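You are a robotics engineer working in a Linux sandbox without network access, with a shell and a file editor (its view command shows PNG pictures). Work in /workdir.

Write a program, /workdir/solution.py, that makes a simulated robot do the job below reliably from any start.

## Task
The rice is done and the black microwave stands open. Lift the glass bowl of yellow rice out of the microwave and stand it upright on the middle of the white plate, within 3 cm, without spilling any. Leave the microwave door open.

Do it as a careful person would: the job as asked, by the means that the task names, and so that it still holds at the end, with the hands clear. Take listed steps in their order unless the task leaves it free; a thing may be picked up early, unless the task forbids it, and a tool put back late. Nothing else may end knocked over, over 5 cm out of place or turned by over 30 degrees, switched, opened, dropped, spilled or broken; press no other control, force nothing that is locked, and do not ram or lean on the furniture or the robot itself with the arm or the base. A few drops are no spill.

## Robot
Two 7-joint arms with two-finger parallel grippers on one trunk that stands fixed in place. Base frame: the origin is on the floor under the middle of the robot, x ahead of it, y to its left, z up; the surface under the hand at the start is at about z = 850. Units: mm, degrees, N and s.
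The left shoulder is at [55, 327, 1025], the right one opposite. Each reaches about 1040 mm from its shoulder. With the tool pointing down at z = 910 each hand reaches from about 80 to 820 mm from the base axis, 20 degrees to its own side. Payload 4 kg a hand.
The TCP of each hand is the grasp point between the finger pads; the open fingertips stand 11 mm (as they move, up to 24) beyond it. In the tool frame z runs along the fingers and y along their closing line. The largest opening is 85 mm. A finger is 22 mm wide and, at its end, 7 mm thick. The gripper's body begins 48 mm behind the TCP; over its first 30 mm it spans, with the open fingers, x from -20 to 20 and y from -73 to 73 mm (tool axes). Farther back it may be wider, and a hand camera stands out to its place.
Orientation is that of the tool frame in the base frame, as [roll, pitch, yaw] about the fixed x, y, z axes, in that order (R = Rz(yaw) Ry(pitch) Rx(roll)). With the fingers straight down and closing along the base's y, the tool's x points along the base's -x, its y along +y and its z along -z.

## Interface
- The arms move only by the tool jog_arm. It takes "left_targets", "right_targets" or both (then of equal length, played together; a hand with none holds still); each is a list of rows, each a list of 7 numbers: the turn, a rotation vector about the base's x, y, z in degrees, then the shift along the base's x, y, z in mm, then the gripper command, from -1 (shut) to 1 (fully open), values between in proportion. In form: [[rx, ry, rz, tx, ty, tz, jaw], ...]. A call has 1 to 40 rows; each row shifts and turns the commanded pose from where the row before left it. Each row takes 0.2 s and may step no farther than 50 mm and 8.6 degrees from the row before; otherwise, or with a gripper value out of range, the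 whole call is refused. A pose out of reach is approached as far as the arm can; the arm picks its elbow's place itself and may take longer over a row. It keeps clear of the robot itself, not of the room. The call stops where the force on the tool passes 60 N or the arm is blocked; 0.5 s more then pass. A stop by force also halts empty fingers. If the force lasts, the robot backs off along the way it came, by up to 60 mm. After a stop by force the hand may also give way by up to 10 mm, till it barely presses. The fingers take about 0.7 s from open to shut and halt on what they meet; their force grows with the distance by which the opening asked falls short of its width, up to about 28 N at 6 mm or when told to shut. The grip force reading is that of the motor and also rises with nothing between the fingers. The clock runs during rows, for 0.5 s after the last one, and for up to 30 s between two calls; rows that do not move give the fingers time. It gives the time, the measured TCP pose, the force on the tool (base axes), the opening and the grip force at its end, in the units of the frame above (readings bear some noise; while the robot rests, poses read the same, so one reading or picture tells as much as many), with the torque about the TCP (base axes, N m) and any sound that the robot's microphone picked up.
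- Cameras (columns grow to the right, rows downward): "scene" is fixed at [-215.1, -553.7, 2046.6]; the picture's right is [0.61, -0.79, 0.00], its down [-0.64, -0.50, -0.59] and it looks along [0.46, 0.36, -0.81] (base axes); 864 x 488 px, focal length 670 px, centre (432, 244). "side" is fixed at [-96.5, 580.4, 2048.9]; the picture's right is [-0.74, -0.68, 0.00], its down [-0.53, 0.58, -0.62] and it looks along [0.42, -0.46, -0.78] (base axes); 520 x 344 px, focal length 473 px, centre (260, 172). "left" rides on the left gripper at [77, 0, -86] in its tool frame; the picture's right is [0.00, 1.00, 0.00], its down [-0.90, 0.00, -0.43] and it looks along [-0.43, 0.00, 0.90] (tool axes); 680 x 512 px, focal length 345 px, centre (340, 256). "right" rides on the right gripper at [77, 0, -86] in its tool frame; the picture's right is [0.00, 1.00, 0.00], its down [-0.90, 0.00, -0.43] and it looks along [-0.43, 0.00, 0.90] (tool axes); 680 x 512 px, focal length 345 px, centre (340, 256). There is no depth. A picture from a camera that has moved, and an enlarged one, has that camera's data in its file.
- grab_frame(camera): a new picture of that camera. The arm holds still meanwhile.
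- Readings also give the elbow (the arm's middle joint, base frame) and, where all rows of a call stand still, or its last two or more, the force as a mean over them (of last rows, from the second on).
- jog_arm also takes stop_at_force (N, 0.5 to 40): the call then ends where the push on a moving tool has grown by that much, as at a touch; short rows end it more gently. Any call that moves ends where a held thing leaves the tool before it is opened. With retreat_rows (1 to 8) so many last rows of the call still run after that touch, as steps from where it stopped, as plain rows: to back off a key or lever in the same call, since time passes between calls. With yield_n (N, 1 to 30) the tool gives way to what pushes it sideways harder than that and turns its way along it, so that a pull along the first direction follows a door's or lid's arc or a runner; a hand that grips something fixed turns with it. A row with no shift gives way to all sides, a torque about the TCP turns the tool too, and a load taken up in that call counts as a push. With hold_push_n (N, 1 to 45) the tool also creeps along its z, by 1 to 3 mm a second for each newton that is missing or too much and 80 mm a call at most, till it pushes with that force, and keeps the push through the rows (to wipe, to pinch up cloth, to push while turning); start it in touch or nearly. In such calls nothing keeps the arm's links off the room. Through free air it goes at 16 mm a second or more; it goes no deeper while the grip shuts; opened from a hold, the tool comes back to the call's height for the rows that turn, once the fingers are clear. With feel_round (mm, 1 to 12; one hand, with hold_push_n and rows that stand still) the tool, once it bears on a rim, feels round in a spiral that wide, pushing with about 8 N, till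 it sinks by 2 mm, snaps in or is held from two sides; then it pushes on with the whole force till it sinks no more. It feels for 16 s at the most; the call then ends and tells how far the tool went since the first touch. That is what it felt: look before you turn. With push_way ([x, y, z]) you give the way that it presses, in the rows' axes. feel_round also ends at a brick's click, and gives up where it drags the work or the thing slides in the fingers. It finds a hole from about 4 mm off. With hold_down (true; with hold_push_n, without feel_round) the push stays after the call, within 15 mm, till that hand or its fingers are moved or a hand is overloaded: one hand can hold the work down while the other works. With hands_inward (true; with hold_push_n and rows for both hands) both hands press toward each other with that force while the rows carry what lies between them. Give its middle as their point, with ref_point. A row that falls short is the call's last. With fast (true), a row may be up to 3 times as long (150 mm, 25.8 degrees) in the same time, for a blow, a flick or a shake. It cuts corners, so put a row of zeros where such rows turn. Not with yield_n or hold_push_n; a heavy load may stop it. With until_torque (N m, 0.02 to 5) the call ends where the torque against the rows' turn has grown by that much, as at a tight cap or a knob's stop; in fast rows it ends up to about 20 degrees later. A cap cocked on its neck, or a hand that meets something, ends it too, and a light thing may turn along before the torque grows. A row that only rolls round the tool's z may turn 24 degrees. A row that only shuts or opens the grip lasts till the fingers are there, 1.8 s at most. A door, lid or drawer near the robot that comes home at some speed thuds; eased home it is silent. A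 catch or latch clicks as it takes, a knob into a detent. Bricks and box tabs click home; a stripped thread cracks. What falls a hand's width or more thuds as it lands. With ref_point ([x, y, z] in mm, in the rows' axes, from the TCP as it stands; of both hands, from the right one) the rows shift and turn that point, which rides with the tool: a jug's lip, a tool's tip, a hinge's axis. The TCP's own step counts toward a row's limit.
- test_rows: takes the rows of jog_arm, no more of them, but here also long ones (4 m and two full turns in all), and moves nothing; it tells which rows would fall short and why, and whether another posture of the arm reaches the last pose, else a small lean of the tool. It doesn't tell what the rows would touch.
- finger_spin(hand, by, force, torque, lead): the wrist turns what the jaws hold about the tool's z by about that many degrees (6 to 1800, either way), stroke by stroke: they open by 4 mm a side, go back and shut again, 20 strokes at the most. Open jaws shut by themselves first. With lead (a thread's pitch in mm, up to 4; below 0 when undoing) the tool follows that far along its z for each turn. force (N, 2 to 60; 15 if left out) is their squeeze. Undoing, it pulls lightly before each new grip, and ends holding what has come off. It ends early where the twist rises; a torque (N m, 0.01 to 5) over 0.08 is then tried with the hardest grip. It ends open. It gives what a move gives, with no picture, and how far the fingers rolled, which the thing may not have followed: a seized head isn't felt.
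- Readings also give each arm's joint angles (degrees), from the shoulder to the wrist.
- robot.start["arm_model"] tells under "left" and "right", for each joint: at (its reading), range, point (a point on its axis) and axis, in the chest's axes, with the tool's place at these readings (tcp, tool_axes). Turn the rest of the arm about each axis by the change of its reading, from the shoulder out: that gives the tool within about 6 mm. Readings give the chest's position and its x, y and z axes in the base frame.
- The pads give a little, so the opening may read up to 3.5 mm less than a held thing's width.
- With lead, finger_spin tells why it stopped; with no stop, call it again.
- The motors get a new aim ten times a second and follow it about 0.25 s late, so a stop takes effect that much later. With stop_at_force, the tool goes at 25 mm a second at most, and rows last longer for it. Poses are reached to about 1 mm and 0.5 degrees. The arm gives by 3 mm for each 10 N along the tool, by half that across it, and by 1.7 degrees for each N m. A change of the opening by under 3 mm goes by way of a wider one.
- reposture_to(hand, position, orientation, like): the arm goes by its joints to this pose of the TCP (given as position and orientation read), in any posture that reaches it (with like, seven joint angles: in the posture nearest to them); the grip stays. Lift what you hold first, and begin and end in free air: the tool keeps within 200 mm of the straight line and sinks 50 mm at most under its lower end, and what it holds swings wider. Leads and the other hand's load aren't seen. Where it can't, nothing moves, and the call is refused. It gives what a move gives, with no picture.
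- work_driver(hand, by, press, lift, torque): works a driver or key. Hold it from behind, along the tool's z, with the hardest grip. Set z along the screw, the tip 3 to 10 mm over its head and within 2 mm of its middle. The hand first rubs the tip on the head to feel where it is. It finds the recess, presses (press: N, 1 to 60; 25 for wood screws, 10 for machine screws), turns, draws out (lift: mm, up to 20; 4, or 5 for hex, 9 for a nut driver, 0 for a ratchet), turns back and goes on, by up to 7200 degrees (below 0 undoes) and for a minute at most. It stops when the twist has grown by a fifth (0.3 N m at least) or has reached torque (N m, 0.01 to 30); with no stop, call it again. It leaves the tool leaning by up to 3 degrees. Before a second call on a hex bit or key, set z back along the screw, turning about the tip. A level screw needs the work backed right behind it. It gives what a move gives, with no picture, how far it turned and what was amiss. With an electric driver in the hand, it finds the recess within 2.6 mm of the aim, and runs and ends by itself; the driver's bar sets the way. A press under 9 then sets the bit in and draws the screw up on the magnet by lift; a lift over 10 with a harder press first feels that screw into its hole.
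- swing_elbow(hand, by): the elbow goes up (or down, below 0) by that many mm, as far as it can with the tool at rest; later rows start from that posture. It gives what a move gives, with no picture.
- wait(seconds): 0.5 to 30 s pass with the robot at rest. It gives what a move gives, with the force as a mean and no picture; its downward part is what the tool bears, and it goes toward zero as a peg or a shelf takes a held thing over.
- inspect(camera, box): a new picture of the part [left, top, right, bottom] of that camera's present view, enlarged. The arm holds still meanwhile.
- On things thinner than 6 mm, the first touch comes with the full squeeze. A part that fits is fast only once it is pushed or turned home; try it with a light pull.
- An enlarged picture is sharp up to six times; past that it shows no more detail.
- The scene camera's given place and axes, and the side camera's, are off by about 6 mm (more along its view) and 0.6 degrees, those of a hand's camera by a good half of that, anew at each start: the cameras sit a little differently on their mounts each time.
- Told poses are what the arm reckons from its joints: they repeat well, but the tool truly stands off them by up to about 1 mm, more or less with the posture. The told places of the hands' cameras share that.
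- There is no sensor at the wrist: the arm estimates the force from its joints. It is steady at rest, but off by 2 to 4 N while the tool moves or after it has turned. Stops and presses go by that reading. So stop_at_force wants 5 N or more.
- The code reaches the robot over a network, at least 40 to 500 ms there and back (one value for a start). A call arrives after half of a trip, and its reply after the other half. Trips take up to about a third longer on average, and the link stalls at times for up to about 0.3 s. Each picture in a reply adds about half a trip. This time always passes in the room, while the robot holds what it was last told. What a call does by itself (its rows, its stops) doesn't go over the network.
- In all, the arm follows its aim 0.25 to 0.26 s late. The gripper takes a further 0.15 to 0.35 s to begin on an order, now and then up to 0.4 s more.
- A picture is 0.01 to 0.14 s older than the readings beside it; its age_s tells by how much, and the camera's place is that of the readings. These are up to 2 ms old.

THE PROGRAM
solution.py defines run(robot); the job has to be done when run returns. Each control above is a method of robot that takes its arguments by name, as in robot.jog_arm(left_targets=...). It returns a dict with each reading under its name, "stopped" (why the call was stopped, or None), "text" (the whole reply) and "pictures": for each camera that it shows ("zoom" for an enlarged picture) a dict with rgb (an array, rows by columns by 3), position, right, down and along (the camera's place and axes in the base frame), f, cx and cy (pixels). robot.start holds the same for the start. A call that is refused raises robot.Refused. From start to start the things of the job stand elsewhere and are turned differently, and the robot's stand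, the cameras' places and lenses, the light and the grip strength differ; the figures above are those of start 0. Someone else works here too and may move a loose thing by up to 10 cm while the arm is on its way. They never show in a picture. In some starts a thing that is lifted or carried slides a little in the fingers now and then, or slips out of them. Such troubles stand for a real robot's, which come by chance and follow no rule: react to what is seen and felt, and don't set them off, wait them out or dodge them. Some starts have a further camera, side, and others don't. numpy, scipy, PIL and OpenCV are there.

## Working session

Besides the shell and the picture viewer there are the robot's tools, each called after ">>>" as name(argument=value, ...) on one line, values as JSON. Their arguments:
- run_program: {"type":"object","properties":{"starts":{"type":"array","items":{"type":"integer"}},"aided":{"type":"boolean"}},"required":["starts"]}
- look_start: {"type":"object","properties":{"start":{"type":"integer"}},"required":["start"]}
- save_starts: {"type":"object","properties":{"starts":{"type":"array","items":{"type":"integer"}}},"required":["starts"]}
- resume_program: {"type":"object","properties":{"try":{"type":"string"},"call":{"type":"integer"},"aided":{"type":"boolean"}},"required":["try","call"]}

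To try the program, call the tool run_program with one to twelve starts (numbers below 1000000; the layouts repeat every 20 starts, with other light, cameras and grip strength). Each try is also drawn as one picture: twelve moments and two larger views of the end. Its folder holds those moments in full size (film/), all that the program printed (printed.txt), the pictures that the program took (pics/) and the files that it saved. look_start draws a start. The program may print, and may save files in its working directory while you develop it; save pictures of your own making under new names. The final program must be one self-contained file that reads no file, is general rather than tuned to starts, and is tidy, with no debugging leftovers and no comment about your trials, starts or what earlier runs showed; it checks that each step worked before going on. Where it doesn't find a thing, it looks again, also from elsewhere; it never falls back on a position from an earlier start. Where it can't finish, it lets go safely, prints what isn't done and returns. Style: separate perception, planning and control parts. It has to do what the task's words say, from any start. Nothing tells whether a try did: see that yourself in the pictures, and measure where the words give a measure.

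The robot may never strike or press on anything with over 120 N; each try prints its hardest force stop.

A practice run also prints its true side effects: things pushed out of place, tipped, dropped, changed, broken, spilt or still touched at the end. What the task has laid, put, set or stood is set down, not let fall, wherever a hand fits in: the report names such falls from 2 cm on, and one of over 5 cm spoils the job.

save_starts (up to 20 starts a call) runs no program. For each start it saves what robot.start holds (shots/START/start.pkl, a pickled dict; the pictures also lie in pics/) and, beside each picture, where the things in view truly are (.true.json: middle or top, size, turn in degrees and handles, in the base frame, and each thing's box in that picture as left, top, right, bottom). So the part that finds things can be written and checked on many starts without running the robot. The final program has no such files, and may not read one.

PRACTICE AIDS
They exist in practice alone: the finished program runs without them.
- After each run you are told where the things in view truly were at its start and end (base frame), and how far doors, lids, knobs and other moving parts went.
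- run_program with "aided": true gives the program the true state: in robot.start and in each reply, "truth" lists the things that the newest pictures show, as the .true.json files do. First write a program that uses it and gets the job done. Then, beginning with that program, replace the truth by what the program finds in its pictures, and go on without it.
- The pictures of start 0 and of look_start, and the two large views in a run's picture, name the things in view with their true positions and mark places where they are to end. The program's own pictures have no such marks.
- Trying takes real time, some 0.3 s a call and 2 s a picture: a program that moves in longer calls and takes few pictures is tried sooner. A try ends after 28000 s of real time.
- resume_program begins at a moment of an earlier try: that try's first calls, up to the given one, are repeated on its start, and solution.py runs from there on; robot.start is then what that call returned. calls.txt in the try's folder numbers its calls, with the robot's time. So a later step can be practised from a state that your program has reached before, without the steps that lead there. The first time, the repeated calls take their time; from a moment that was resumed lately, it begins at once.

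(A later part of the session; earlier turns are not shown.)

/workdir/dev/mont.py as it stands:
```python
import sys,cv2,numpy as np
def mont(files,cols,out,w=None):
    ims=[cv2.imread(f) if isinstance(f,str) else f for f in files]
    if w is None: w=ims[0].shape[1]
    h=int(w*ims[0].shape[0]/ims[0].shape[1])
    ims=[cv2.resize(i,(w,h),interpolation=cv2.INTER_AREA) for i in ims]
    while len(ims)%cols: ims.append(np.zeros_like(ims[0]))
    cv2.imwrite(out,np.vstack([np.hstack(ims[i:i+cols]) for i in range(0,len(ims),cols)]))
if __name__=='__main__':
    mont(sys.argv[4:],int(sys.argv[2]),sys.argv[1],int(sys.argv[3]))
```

View /workdir/dev/m1.png

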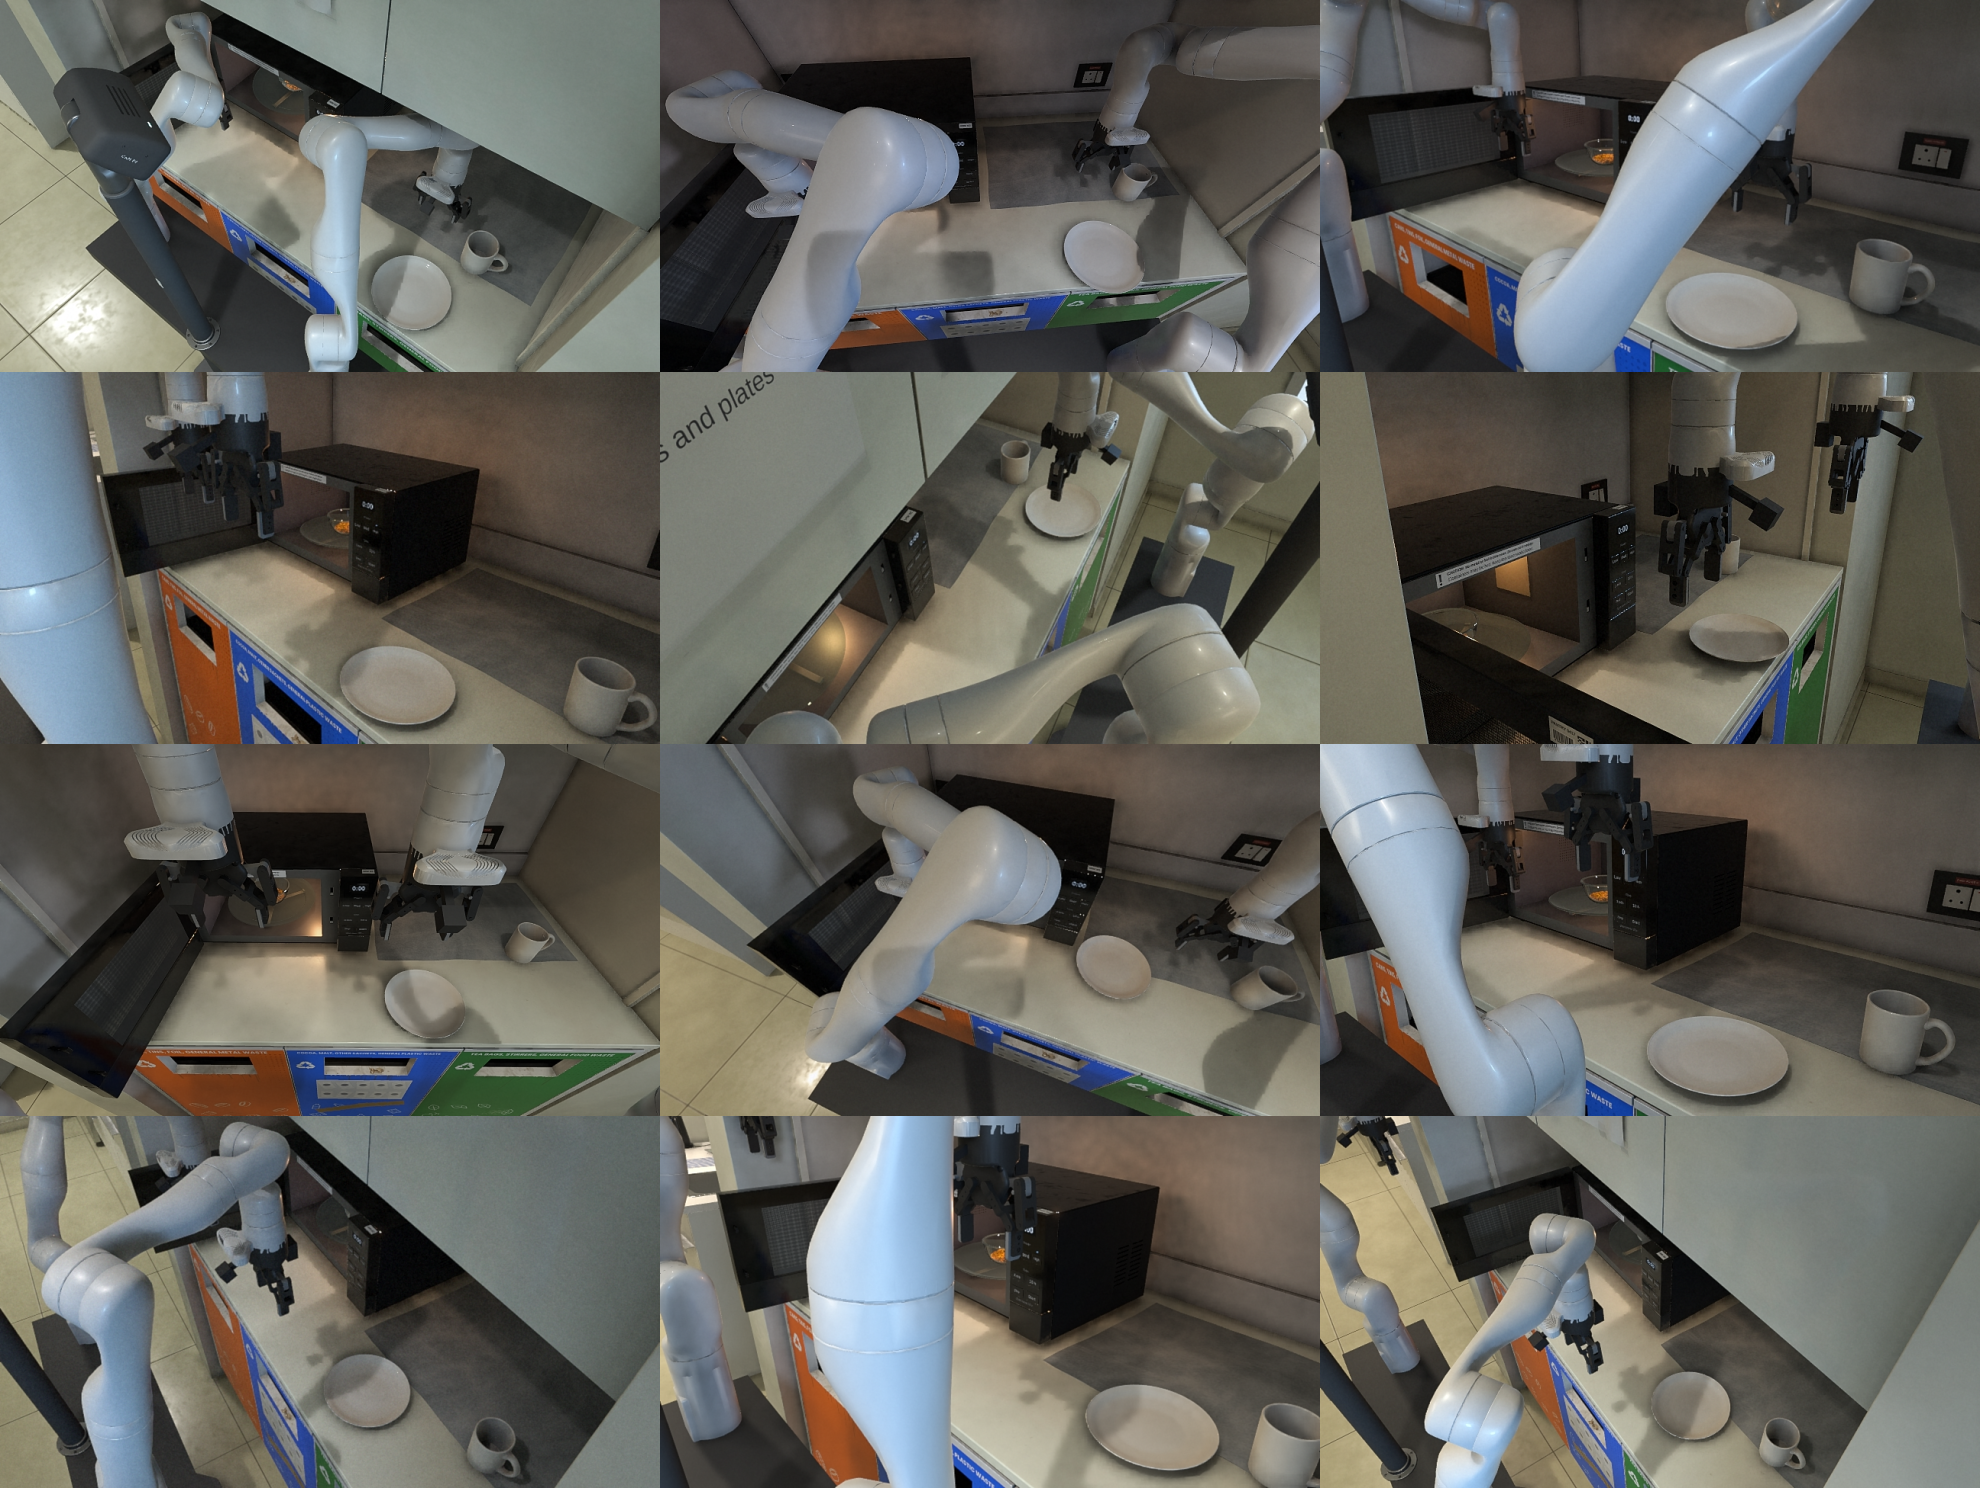

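View /workdir/dev/m2.png

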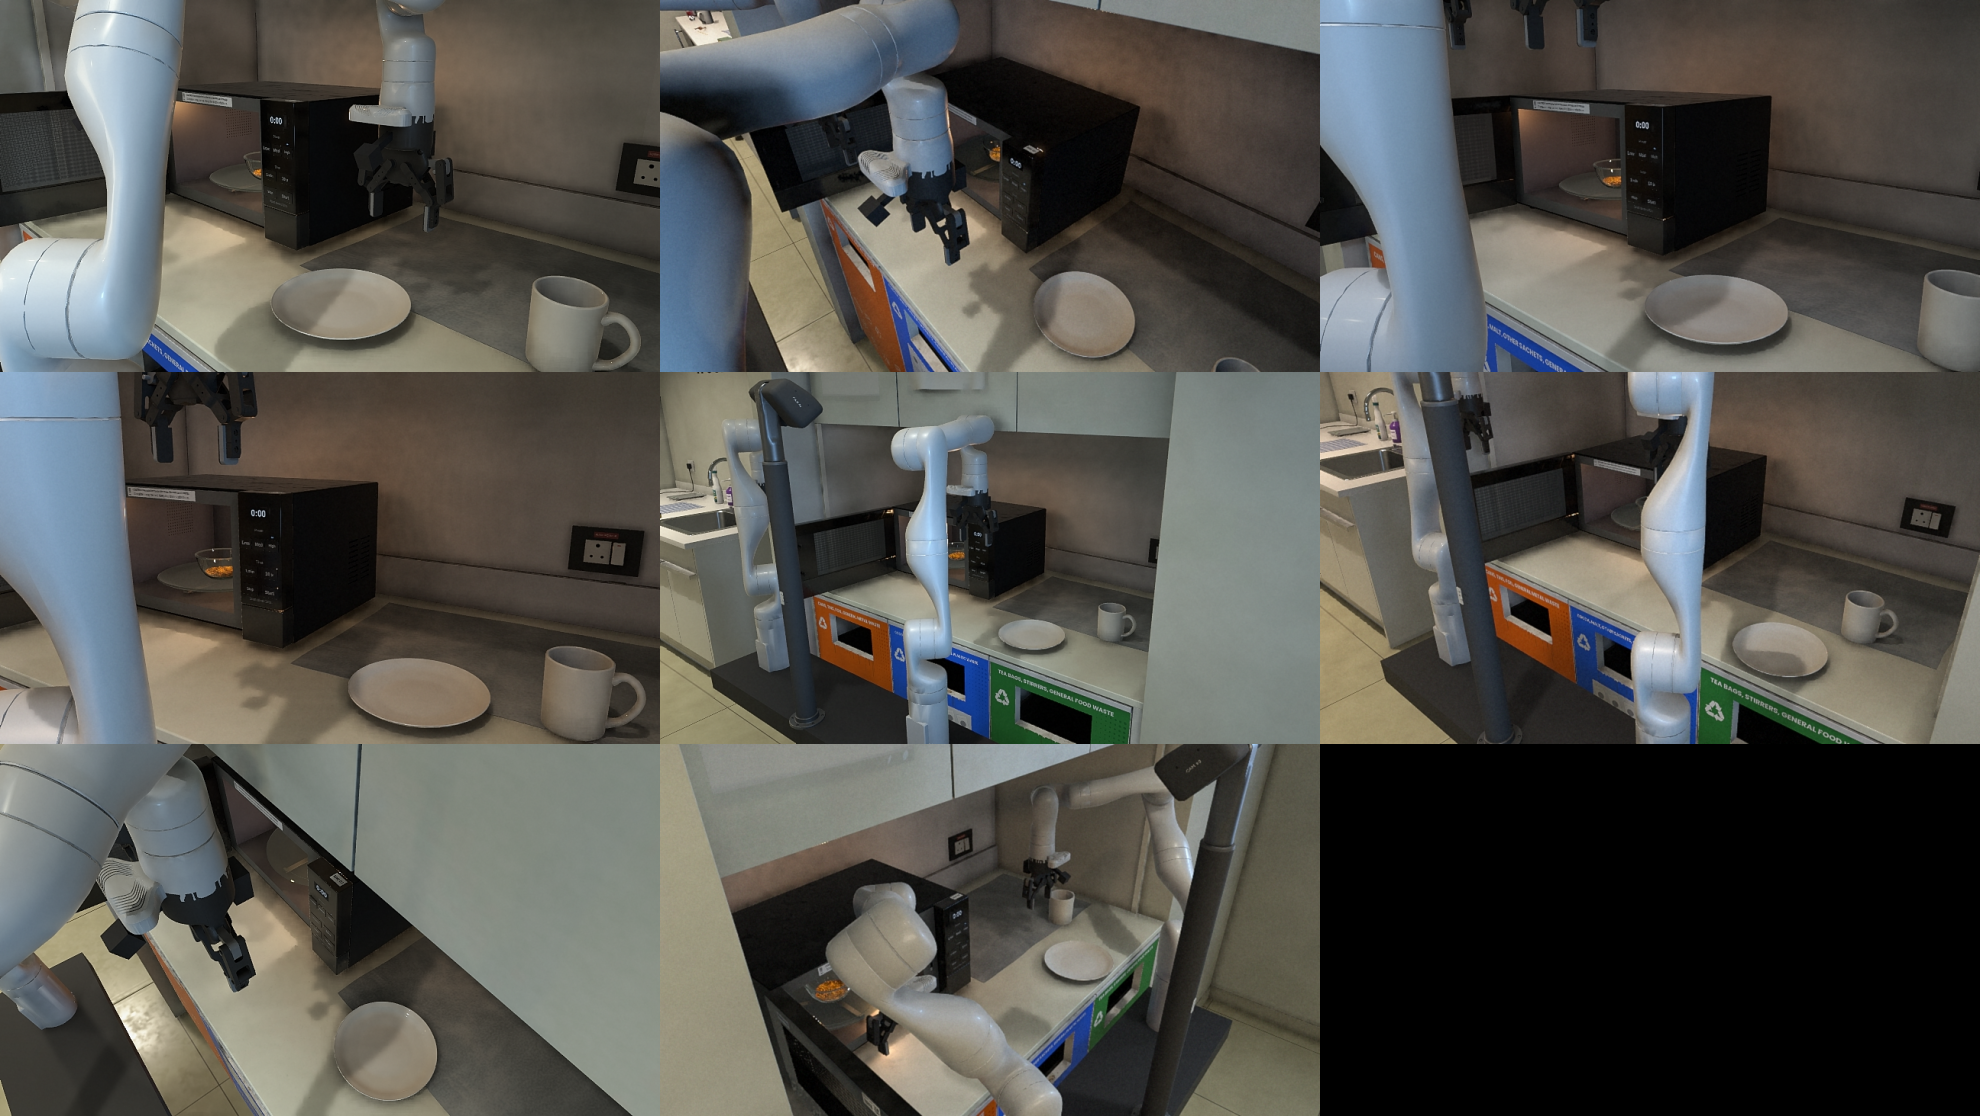

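```bash
cd /workdir; python3 dev/mont.py dev/m1.png 5 400 $(for i in $(seq 0 19); do echo shots/$i/pics/000_left.png; done); python3 dev/mont.py dev/m2.png 5 400 $(for i in $(seq 0 19); do echo shots/$i/pics/000_right.png; done); python3 dev/mont.py dev/m3.png 4 500 $(ls shots/*/pics/000_side.png)
python3 - <<'E'
import pickle
for s in range(20):
    st=pickle.load(open(f'shots/{s}/start.pkl','rb'))
    print(s,st['left_joint angles'],st['left_elbow'],st['right_joint angles'],st['right_elbow'])
E
```

```text
0 [-119.2, -37.8, -78.1, 112.1, -37.7, 79.6, -127.9] [179.0, 95.0, 1352.9] [36.9, 28.0, 57.2, 93.9, -24.5, 71.8, -155.0] [226.0, -215.0, 1394.1]
1 [-121.5, -44.6, -72.6, 112.1, -42.3, 85.8, -120.9] [208.1, 69.2, 1320.0] [-40.7, 36.4, -66.8, 91.0, 34.3, 75.6, 149.2] [239.8, -497.0, 1367.0]
2 [-41.4, 37.3, -68.7, 91.0, 35.5, 76.5, 147.9] [242.0, 503.0, 1363.1] [-40.7, 36.4, -66.8, 91.0, 34.2, 75.7, 149.2] [240.0, -497.0, 1366.9]
3 [-4.0, 13.9, -35.3, 79.5, 8.0, 89.1, 149.4] [157.1, 342.8, 1433.9] [20.2, 1.6, -10.5, 82.1, 0.3, 96.3, 149.3] [72.1, -331.1, 1445.1]
4 [-64.6, 4.7, -22.6, 88.2, 1.9, 87.6, -138.1] [68.0, 360.9, 1443.8] [-85.6, -32.2, -69.3, 90.7, -30.5, 100.2, -166.3] [33.2, -102.0, 1377.0]
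5 [7.5, 16.0, -25.7, 75.6, 6.9, 89.9, 147.7] [172.9, 320.9, 1429.9] [25.2, 0.8, -4.4, 82.2, 0.1, 97.0, 150.3] [66.9, -333.0, 1445.8]
6 [24.2, 5.3, -9.5, 69.1, 0.9, 105.6, 146.7] [97.0, 319.0, 1443.8] [33.6, 5.6, -0.2, 74.3, 0.0, 100.0, 146.3] [97.0, -311.9, 1443.9]
7 [-120.1, -40.9, -75.6, 112.1, -39.9, 82.3, -124.7] [192.0, 82.1, 1339.0] [-40.6, 36.2, -66.5, 91.0, 34.0, 75.5, 149.4] [239.0, -496.1, 1367.9]
8 [-39.6, 34.5, -63.3, 91.1, 31.7, 74.3, 151.4] [235.1, 486.0, 1375.2] [-86.5, -33.0, -69.6, 90.1, -31.4, 100.8, -166.1] [35.9, -96.9, 1373.8]
9 [-21.2, 18.5, -60.8, 80.1, 16.1, 90.5, 142.0] [176.9, 384.2, 1426.0] [-5.0, 12.6, -34.8, 74.4, 7.2, 95.1, 151.5] [147.0, -344.0, 1436.0]
10 [-14.5, 5.8, 33.6, 72.5, -3.3, 102.6, -132.7] [102.9, 347.9, 1443.0] [32.9, 5.9, -1.5, 78.4, 0.2, 95.6, 145.6] [99.1, -311.0, 1443.0]
11 [-30.9, 5.7, 27.4, 72.1, -2.6, 102.8, -122.3] [95.0, 358.0, 1443.0] [-51.8, 21.6, -92.8, 83.8, 21.7, 96.7, 141.6] [143.1, -454.0, 1417.9]
12 [-104.4, -37.2, -78.4, 112.3, -37.1, 79.0, -142.9] [114.1, 76.1, 1356.2] [40.3, 30.4, 63.9, 94.0, -28.3, 73.5, -151.2] [232.0, -196.2, 1385.1]
13 [4.6, 13.0, -24.3, 79.2, 5.3, 88.9, 151.7] [152.0, 329.0, 1435.1] [-9.1, 15.5, -43.3, 79.0, 10.6, 89.5, 146.7] [166.0, -354.0, 1431.0]
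14 [33.1, 7.2, -0.5, 64.1, 0.1, 108.8, 146.4] [107.0, 306.0, 1441.8] [34.8, -0.6, 7.5, 73.5, 0.0, 107.1, 152.6] [60.1, -336.9, 1446.1]
15 [26.4, 9.0, -12.1, 69.5, 1.9, 101.7, 142.1] [119.9, 306.0, 1441.1] [40.2, -3.8, 13.1, 82.0, 0.9, 101.7, 153.1] [44.1, -351.0, 1444.8]
16 [-58.8, 5.0, -2.7, 87.5, 0.3, 87.4, -124.0] [74.0, 364.1, 1444.0] [43.4, 10.1, 28.0, 76.4, -4.5, 94.6, 164.0] [119.8, -281.9, 1438.8]
17 [-13.6, 5.3, 30.8, 75.0, -2.8, 100.3, -136.2] [99.0, 345.9, 1443.0] [30.4, 6.6, -4.1, 69.3, 0.5, 104.2, 145.7] [104.0, -311.1, 1443.1]
18 [33.6, 5.5, -0.4, 79.6, 0.0, 94.8, 146.0] [96.9, 311.9, 1444.0] [26.4, 7.4, -8.2, 61.5, 1.1, 111.2, 145.8] [110.1, -311.0, 1442.0]
19 [109.6, -30.5, 84.3, 115.3, 32.3, 71.2, 142.3] [140.0, 521.9, 1391.2] [-44.0, 45.1, -81.1, 90.9, 44.8, 83.1, 139.5] [264.2, -541.9, 1326.1]
```

View /workdir/dev/m1.png

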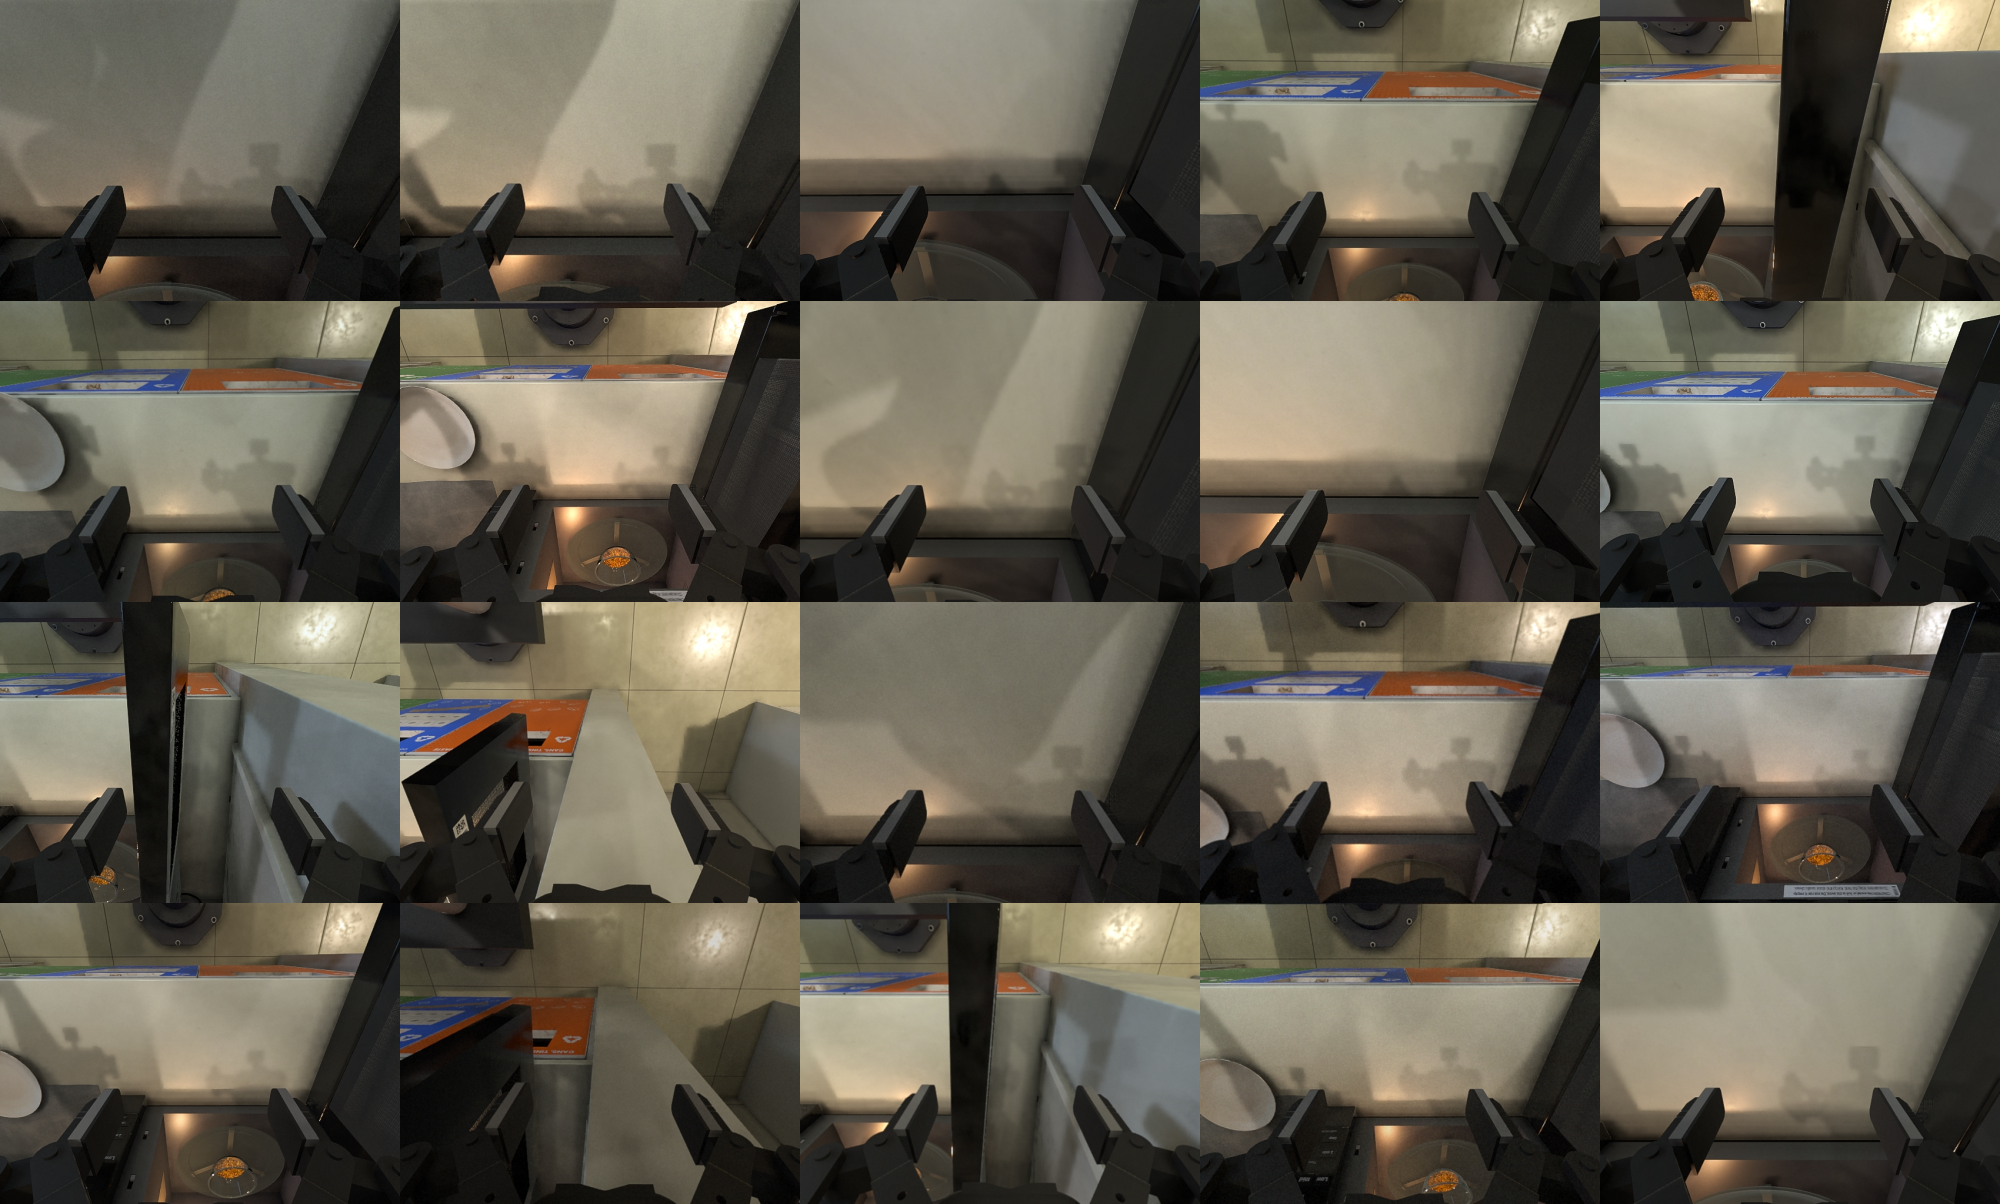

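View /workdir/dev/m2.png

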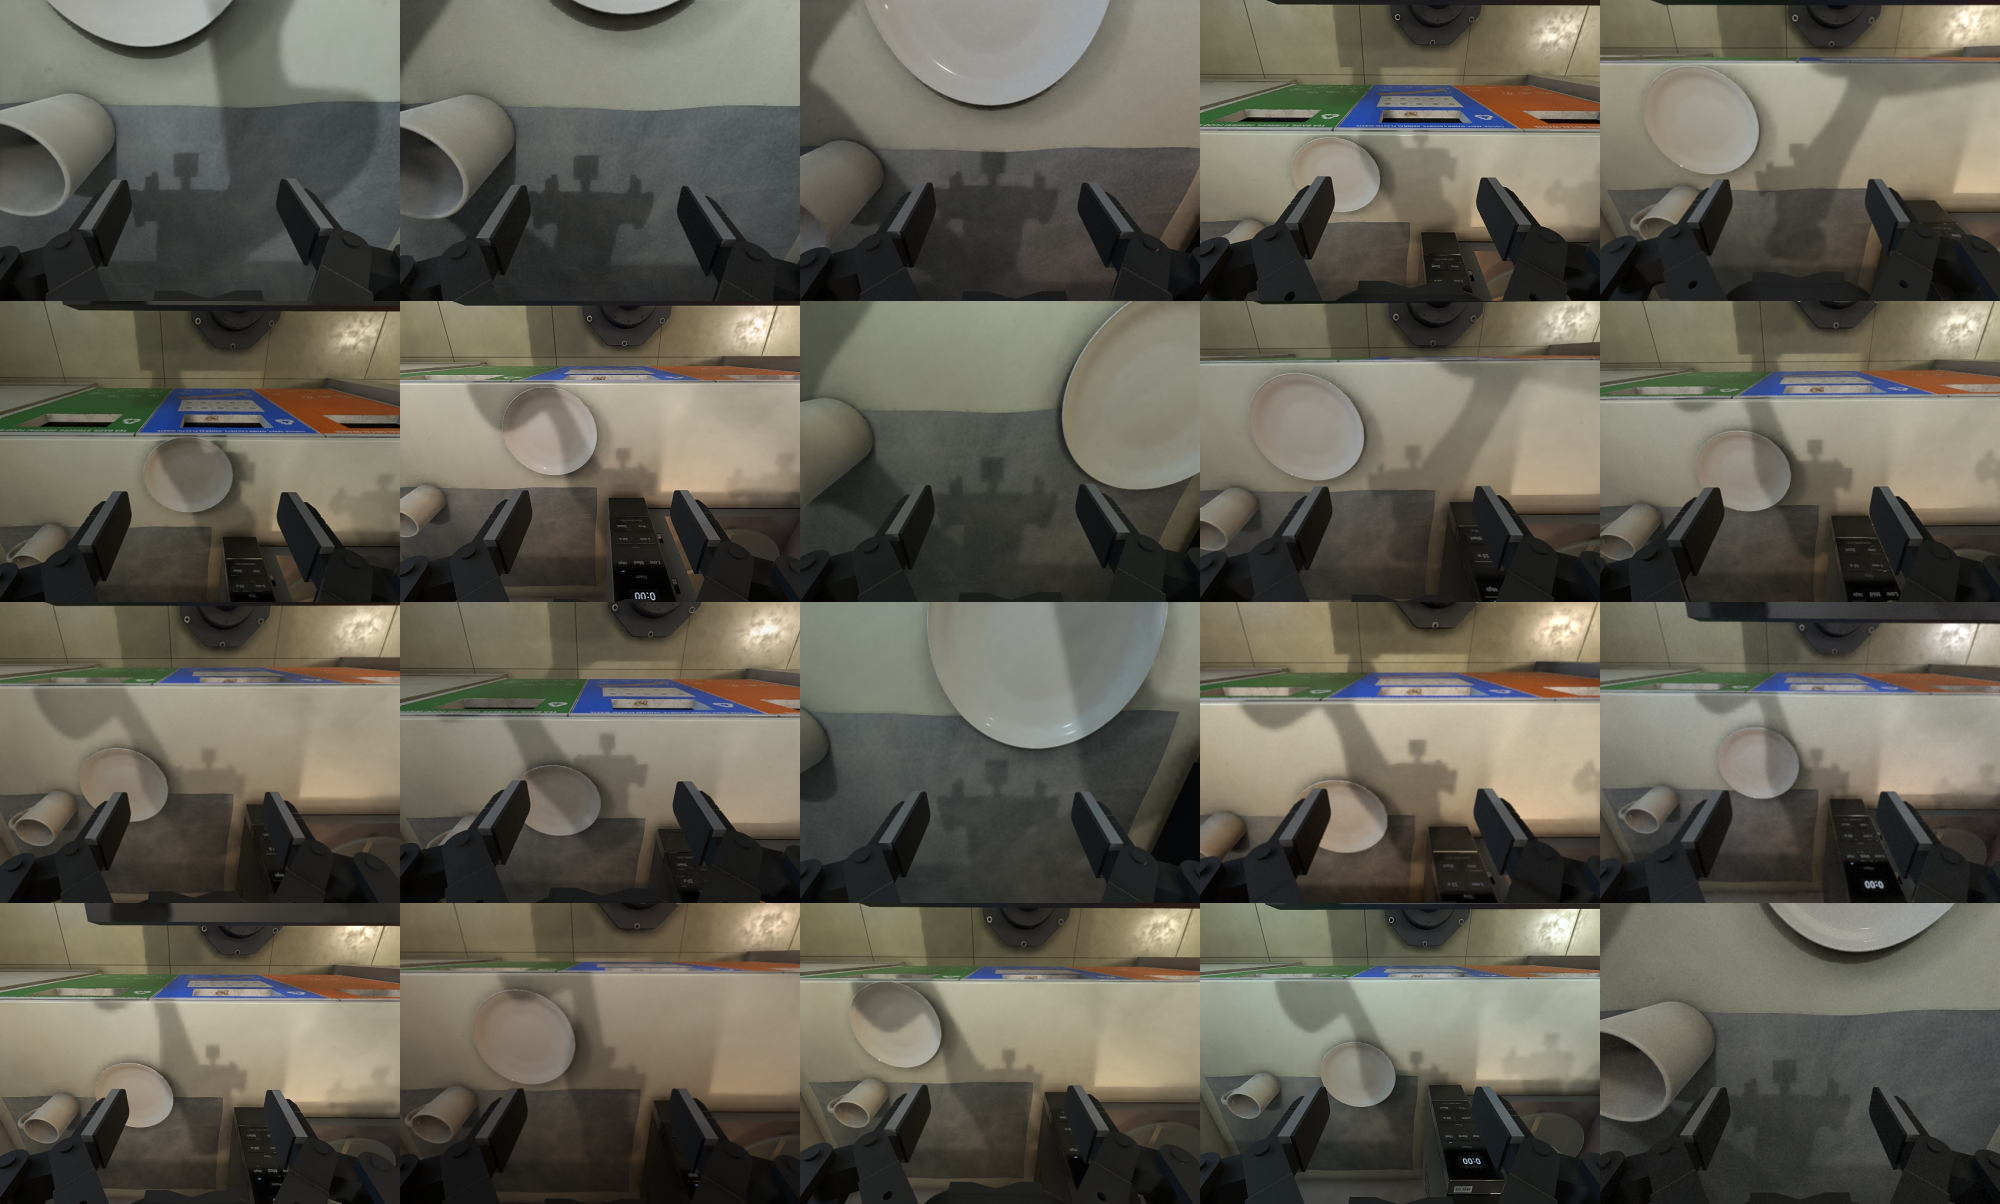

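View /workdir/dev/m3.png

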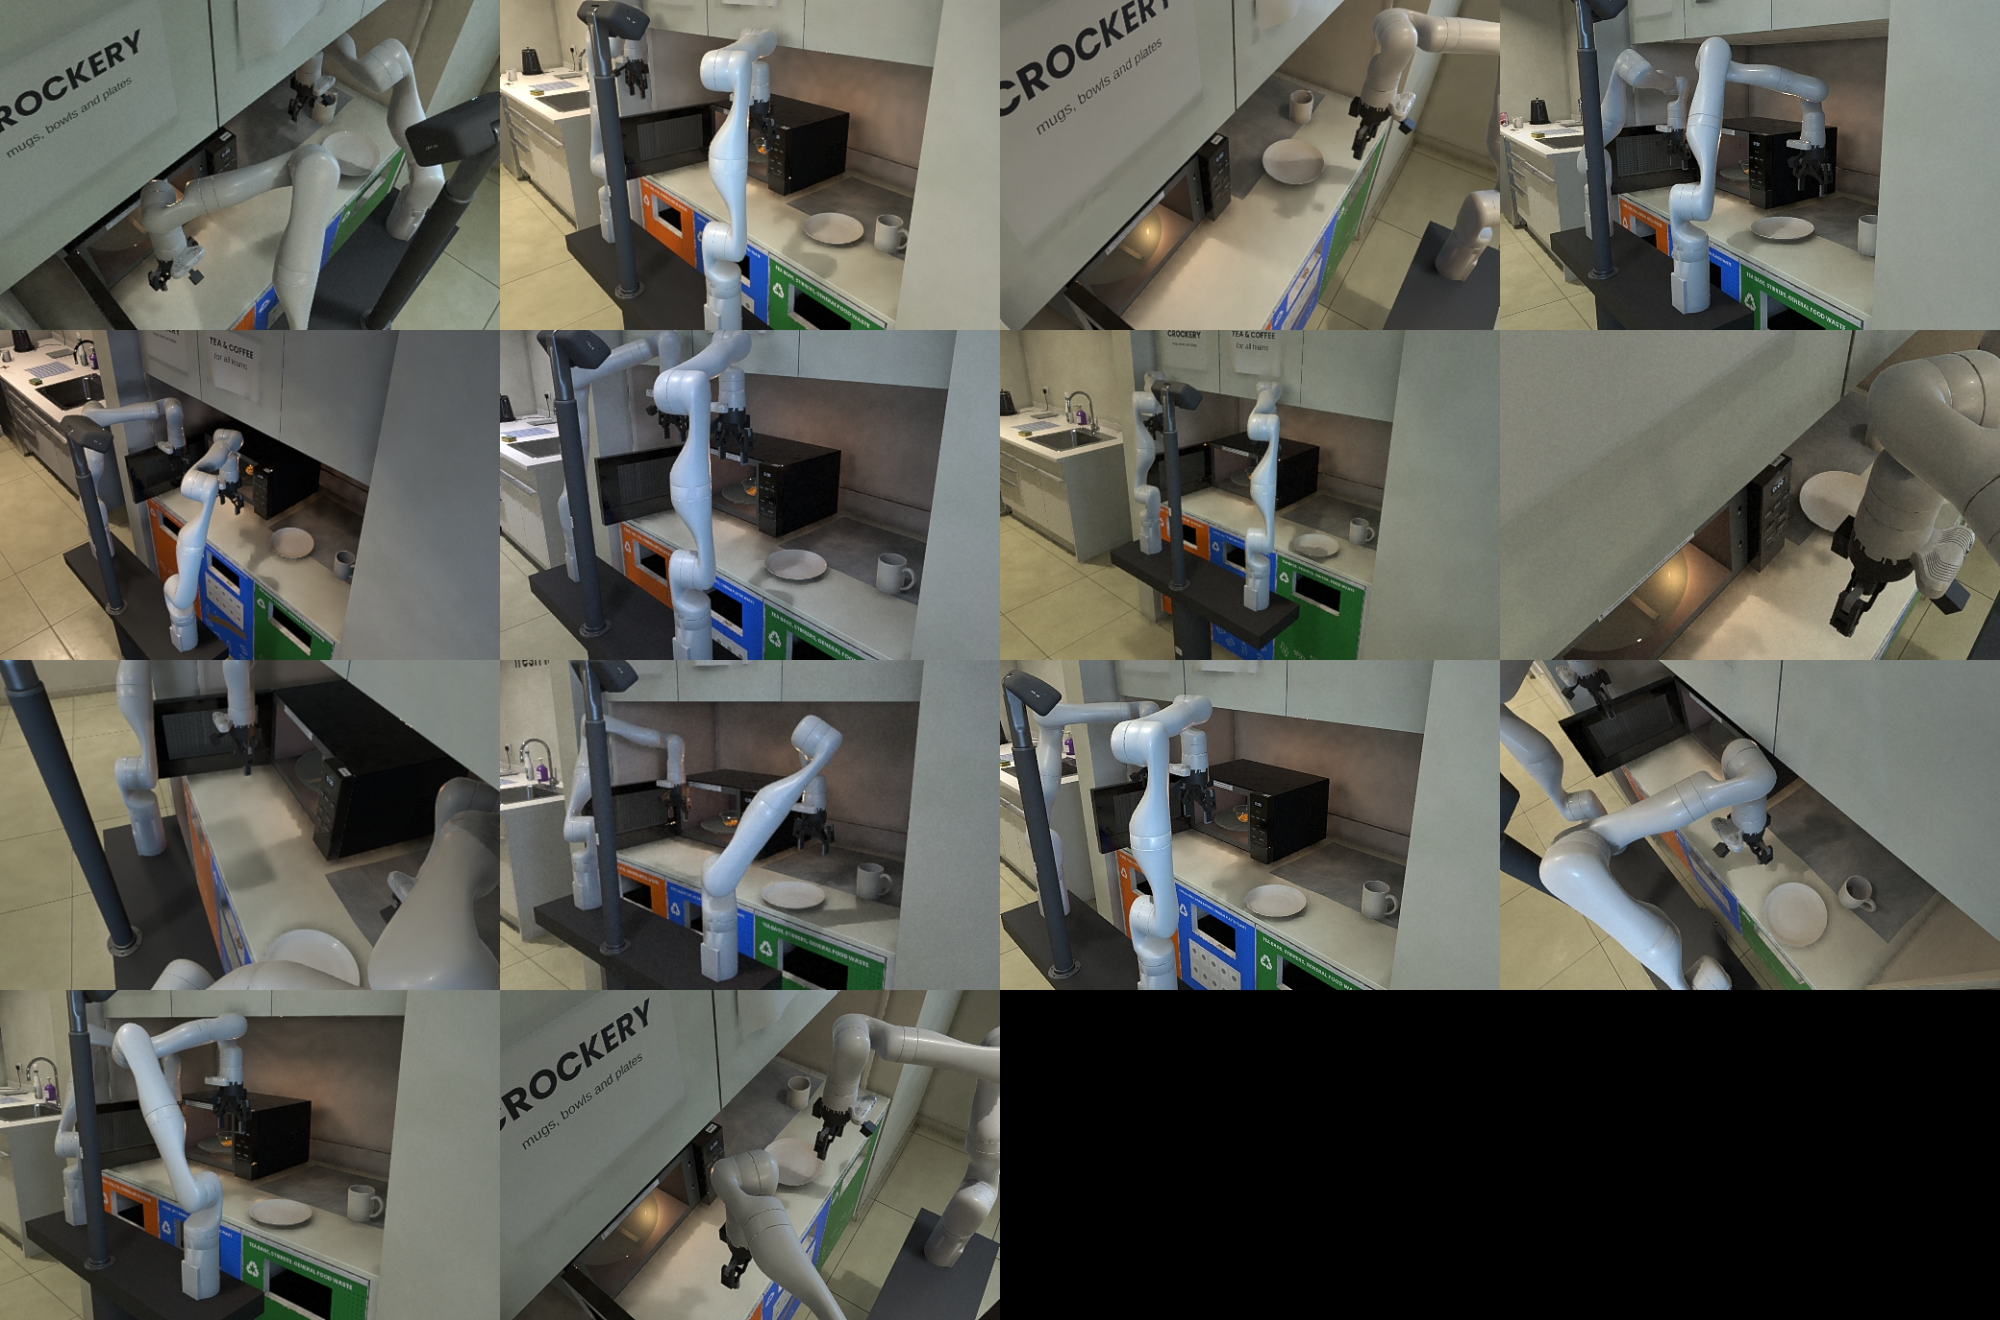

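```bash
cd /workdir; cat > dev/lib.py <<'E'
import numpy as np, pickle, json
from scipy.spatial.transform import Rotation as Rot
def Rm(rpy): return Rot.from_euler('xyz',rpy,degrees=True).as_matrix()
def rpy(R): return Rot.from_matrix(R).as_euler('xyz',degrees=True)
def rot(axis,deg):
    a=np.array(axis,float); return Rot.from_rotvec(a/np.linalg.norm(a)*np.radians(deg)).as_matrix()
DOWN=np.diag([-1.,1.,-1.])
def tool(head,dip,roll=0):
    return rot([0,0,1],head)@rot([0,1,0],-(90-dip))@DOWN@rot([0,0,1],roll)
class Bot:
    def __init__(s,robot):
        s.r=robot; s.last=robot.start; s.jaw={'left':1.,'right':1.}; s.n=0
    def pose(s,h): return np.array(s.last[h+'_position'],float),Rm(s.last[h+'_orientation'])
    def show(s,h,tag=''):
        l=s.last
        print(tag,h,'t',l['t'],l[h+'_position'],l[h+'_orientation'],'F',l[h+'_ft_force'],'T',l[h+'_ft_torque'],'gap',l[h+'_finger_gap'],l[h+'_grip_force'],'q',l[h+'_joint angles'],'el',l[h+'_elbow'],'STOP' if l['stopped'] else '',l['stopped'] or '')
    def move(s,h,p=None,R=None,jaw=None,step=30,turn=6,hold=0,tag='',**kw):
        p0,R0=s.pose(h)
        p=p0 if p is None else np.array(p,float); R=R0 if R is None else R
        if jaw is not None: s.jaw[h]=jaw
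        rv=Rot.from_matrix(R@R0.T).as_rotvec(degrees=True); d=p-p0
        n=int(max(1,np.ceil(np.linalg.norm(d)/step),np.ceil(np.linalg.norm(rv)/turn)))
        rows=[[*map(float,rv/n),*map(float,d/n),s.jaw[h]]]*n+[[0,0,0,0,0,0,s.jaw[h]]]*hold
        for i in range(0,len(rows),40):
            s.last=s.r.jog_arm(**{h+'_targets':rows[i:i+40]},**kw)
            if s.last['stopped']: break
        s.show(h,tag)
        return s.last
    def pic(s,cam,name,box=None):
        r=s.r.grab_frame(camera=cam) if box is None else s.r.inspect(camera=cam,box=box)
        p=r['pictures'][cam if box is None else 'zoom']
        pickle.dump(p,open(f'{name}.pkl','wb'))
        return p
E
cat dev/lib.py > solution.py; cat >> solution.py <<'E'
def run(robot):
    b=Bot(robot)
    print(robot.start['truth'])
    r=b.move('left',[400,193,1150],tool(0,70))
    print(r['text']); print(r.keys(), r['pictures'].keys())
    b.pic('left','a0')
    b.move('left',[480,193,1080],tool(0,45)); b.pic('left','a1')
    b.move('left',[540,193,1040],tool(0,30)); p=b.pic('left','a2')
    b.pic('right','r2'); b.pic('scene','s2')
    b.move('left',[640,193,1000],tool(0,25)); p=b.pic('left','a3')
    b.pic('left','a3z',[220,170,460,350])
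    b.pic('scene','s3'); b.pic('scene','s3z',[200,100,500,300])
    b.move('left',[540,193,1040],tool(0,30))
    b.move('left',[540,120,1040],tool(15,30)); b.pic('left','a4')
    b.move('left',[540,266,1040],tool(-15,30)); b.pic('left','a5')
E
```

```text
(no output)
```

>>> run_program(starts=[14], aided=true)

```text
start 14: the program ran to its end; ended at 19 s after 18 calls; force stops 0; side effects: none; picture: runs/002_start14/film.png
truly, at the start (base frame, mm): glass rice bowl middle [789.0, 193.0, 937.0], turned -90.0 degrees; side plate top [492.0, -297.0, 856.0], turned 95.0 degrees; microwave high power button middle [595.0, -97.0, 1043.0], slid to -0.0 (shut 0.0, open 1.0); microwave medium power button middle [595.0, -69.0, 1043.0], slid to -0.0 (shut 0.0, open 1.0); microwave low power button middle [595.0, -41.0, 1043.0], slid to -0.0 (shut 0.0, open 1.0); microwave 10 s button middle [595.0, -90.0, 994.0], slid to -0.0 (shut 0.0, open 1.0); microwave door middle [413.0, 418.0, 997.0], turned to 95.0 degrees (shut 0.0, open 100.0); microwave 1 min button middle [595.0, -48.0, 994.0], slid to -0.0 (shut 0.0, open 1.0); microwave start button middle [595.0, -90.0, 961.0], slid to -0.0 (shut 0.0, open 1.0); microwave stop button middle [595.0, -48.0, 961.0], slid to -0.0 (shut 0.0, open 1.0); side plate middle [492.0, -297.0, 860.0], turned 95.0 degrees
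truly, at the end (base frame, mm): glass rice bowl middle [789.0, 193.0, 937.0], turned -90.0 degrees; side plate top [492.0, -297.0, 856.0], turned 95.0 degrees; microwave door middle [413.0, 418.0, 997.0], turned to 95.0 degrees (shut 0.0, open 100.0); glass turntable middle [789.0, 193.0, 910.0], turned -90.0 degrees; turntable carrier middle [789.0, 193.0, 899.0], turned to -0.0 degrees (shut 0.0, open 90.0); microwave low power button middle [595.0, -41.0, 1043.0], slid to -0.0 (shut 0.0, open 1.0); microwave middle [781.0, 144.0, 990.0], turned -90.0 degrees; microwave 1 min button middle [595.0, -48.0, 994.0], slid to -0.0 (shut 0.0, open 1.0); microwave stop button middle [595.0, -48.0, 961.0], slid to -0.0 (shut 0.0, open 1.0); microwave medium power button middle [595.0, -69.0, 1043.0], slid to -0.0 (shut 0.0, open 1.0); microwave high power button middle [595.0, -97.0, 1043.0], slid to -0.0 (shut 0.0, open 1.0); microwave 10 s button middle [595.0, -90.0, 994.0], slid to -0.0 (shut 0.0, open 1.0); microwave start button middle [595.0, -90.0, 961.0], slid to -0.0 (shut 0.0, open 1.0); side plate middle [492.0, -297.0, 860.0], turned 95.0 degrees
truly, parts that move: microwave high power button slides from 0 (shut) to 1 (open) mm: -0 at the start, -0 to -0 on the way, -0 at the end; microwave medium power button slides from 0 (shut) to 1 (open) mm: -0 at the start, -0 to -0 on the way, -0 at the end; microwave low power button slides from 0 (shut) to 1 (open) mm: -0 at the start, -0 to -0 on the way, -0 at the end; microwave 10 s button slides from 0 (shut) to 1 (open) mm: -0 at the start, -0 to -0 on the way, -0 at the end; microwave door turns from 0 (shut) to 100 (open) degrees: 95 at the start, 95 to 95 on the way, 95 at the end; microwave 1 min button slides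 from 0 (shut) to 1 (open) mm: -0 at the start, -0 to -0 on the way, -0 at the end; microwave start button slides from 0 (shut) to 1 (open) mm: -0 at the start, -0 to -0 on the way, -0 at the end; microwave stop button slides from 0 (shut) to 1 (open) mm: -0 at the start, -0 to -0 on the way, -0 at the end
.5, 192.5, 1150.2] [-180.0, 19.7, -179.9] F [0.0, -1.5, 0.5] T [0.11, -0.05, 0.16] gap 85.1 0.1 q [30.3, -5.7, 0.3, 96.1, 10.2, 72.7, 148.3] el [26.9, 355.9, 1443.1]  
t: 2.2
left_position: [399.5, 192.5, 1150.2]
left_orientation: [-180.0, 19.7, -179.9]
left_ft_force: [0.0, -1.5, 0.5]
left_ft_torque: [0.11, -0.05, 0.16]
left_finger_gap: 85.1
left_grip_force: 0.1
left_joint angles: [30.3, -5.7, 0.3, 96.1, 10.2, 72.7, 148.3]
left_elbow: [26.9, 355.9, 1443.1]
right_position: [323.6, -192.2, 1228.6]
right_orientation: [179.9, 0.0, 179.9]
right_ft_force: [-0.6, 1.6, 0.3]
right_ft_torque: [-0.35, -0.05, -0.05]
right_finger_gap: 85.1
right_grip_force: 0.1
right_joint angles: [34.8, -0.6, 7.5, 73.5, 0.0, 107.1, 152.6]
right_elbow: [60.1, -336.9, 1446.1]
left joints allow a turn about the tool's z of: [30.0, -330.0]
chest position: [-0.1, 0.2, 1024.8]
chest axes: [[1.0, 0.0, 0.0], [0.0, 1.0, 0.0], [0.0, 0.0, 1.0]]
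dict_keys(['stopped', 'text', 't', 'left_position', 'left_orientation', 'left_ft_force', 'left_ft_torque', 'left_finger_gap', 'left_grip_force', 'left_joint angles', 'left_elbow', 'right_position', 'right_orientation', 'right_ft_force', 'right_ft_torque', 'right_finger_gap', 'right_grip_force', 'right_joint angles', 'right_elbow', "left joints allow a turn about the tool's z of", 'chest position', 'chest axes', 'truth', 'pictures']) dict_keys([])
 left t 4.4 [480.4, 192.3, 1079.7] [179.8, 45.3, 179.6] F [-1.0, 0.7, -0.2] T [-0.23, -0.4, 0.14] gap 85.1 0.1 q [25.4, -4.6, -7.9, 122.3, 47.4, 31.1, 112.1] el [30.9, 349.9, 1444.2]  
 left t 6.8 [540.4, 193.4, 1040.2] [-179.7, 59.6, -179.5] F [0.6, 1.3, -1.1] T [-0.15, -0.46, -0.05] gap 85.1 0.0 q [14.1, 8.9, -20.8, 132.8, 115.7, 35.3, 42.8] el [121.9, 319.8, 1440.8]  
 left t 10.0 [639.0, 193.2, 1000.5] [179.7, 65.4, 179.7] F [0.4, -0.4, 0.4] T [-0.08, -0.2, 0.22] gap 85.1 0.0 q [8.1, 27.1, -21.7, 126.0, 138.4, 46.9, 29.0] el [248.7, 309.0, 1400.0]  
 left t 13.4 [541.3, 193.8, 1040.0] [-179.6, 60.0, -179.8] F [0.9, -0.7, 1.3] T [-0.06, 0.03, 0.33] gap 85.1 0.0 q [11.8, 9.2, -22.7, 133.2, 117.9, 35.6, 41.4] el [124.1, 323.0, 1441.2]  
 left t 14.9 [538.9, 120.0, 1039.2] [-179.9, 59.9, -164.7] F [-0.5, 2.0, -0.5] T [-0.09, -0.36, -0.13] gap 85.1 0.1 q [30.9, 21.9, -26.9, 116.2, 86.9, 63.3, 51.3] el [196.1, 256.0, 1416.0]  
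 left t 18.6 [540.8, 266.0, 1040.5] [-179.8, 60.1, 165.0] F [-1.2, -3.0, -1.5] T [-0.01, -0.58, 0.57] gap 85.1 0.1 q [-64.7, 16.3, -73.5, 136.8, 175.3, 21.0, 21.3] el [99.1, 435.2, 1430.0]
```

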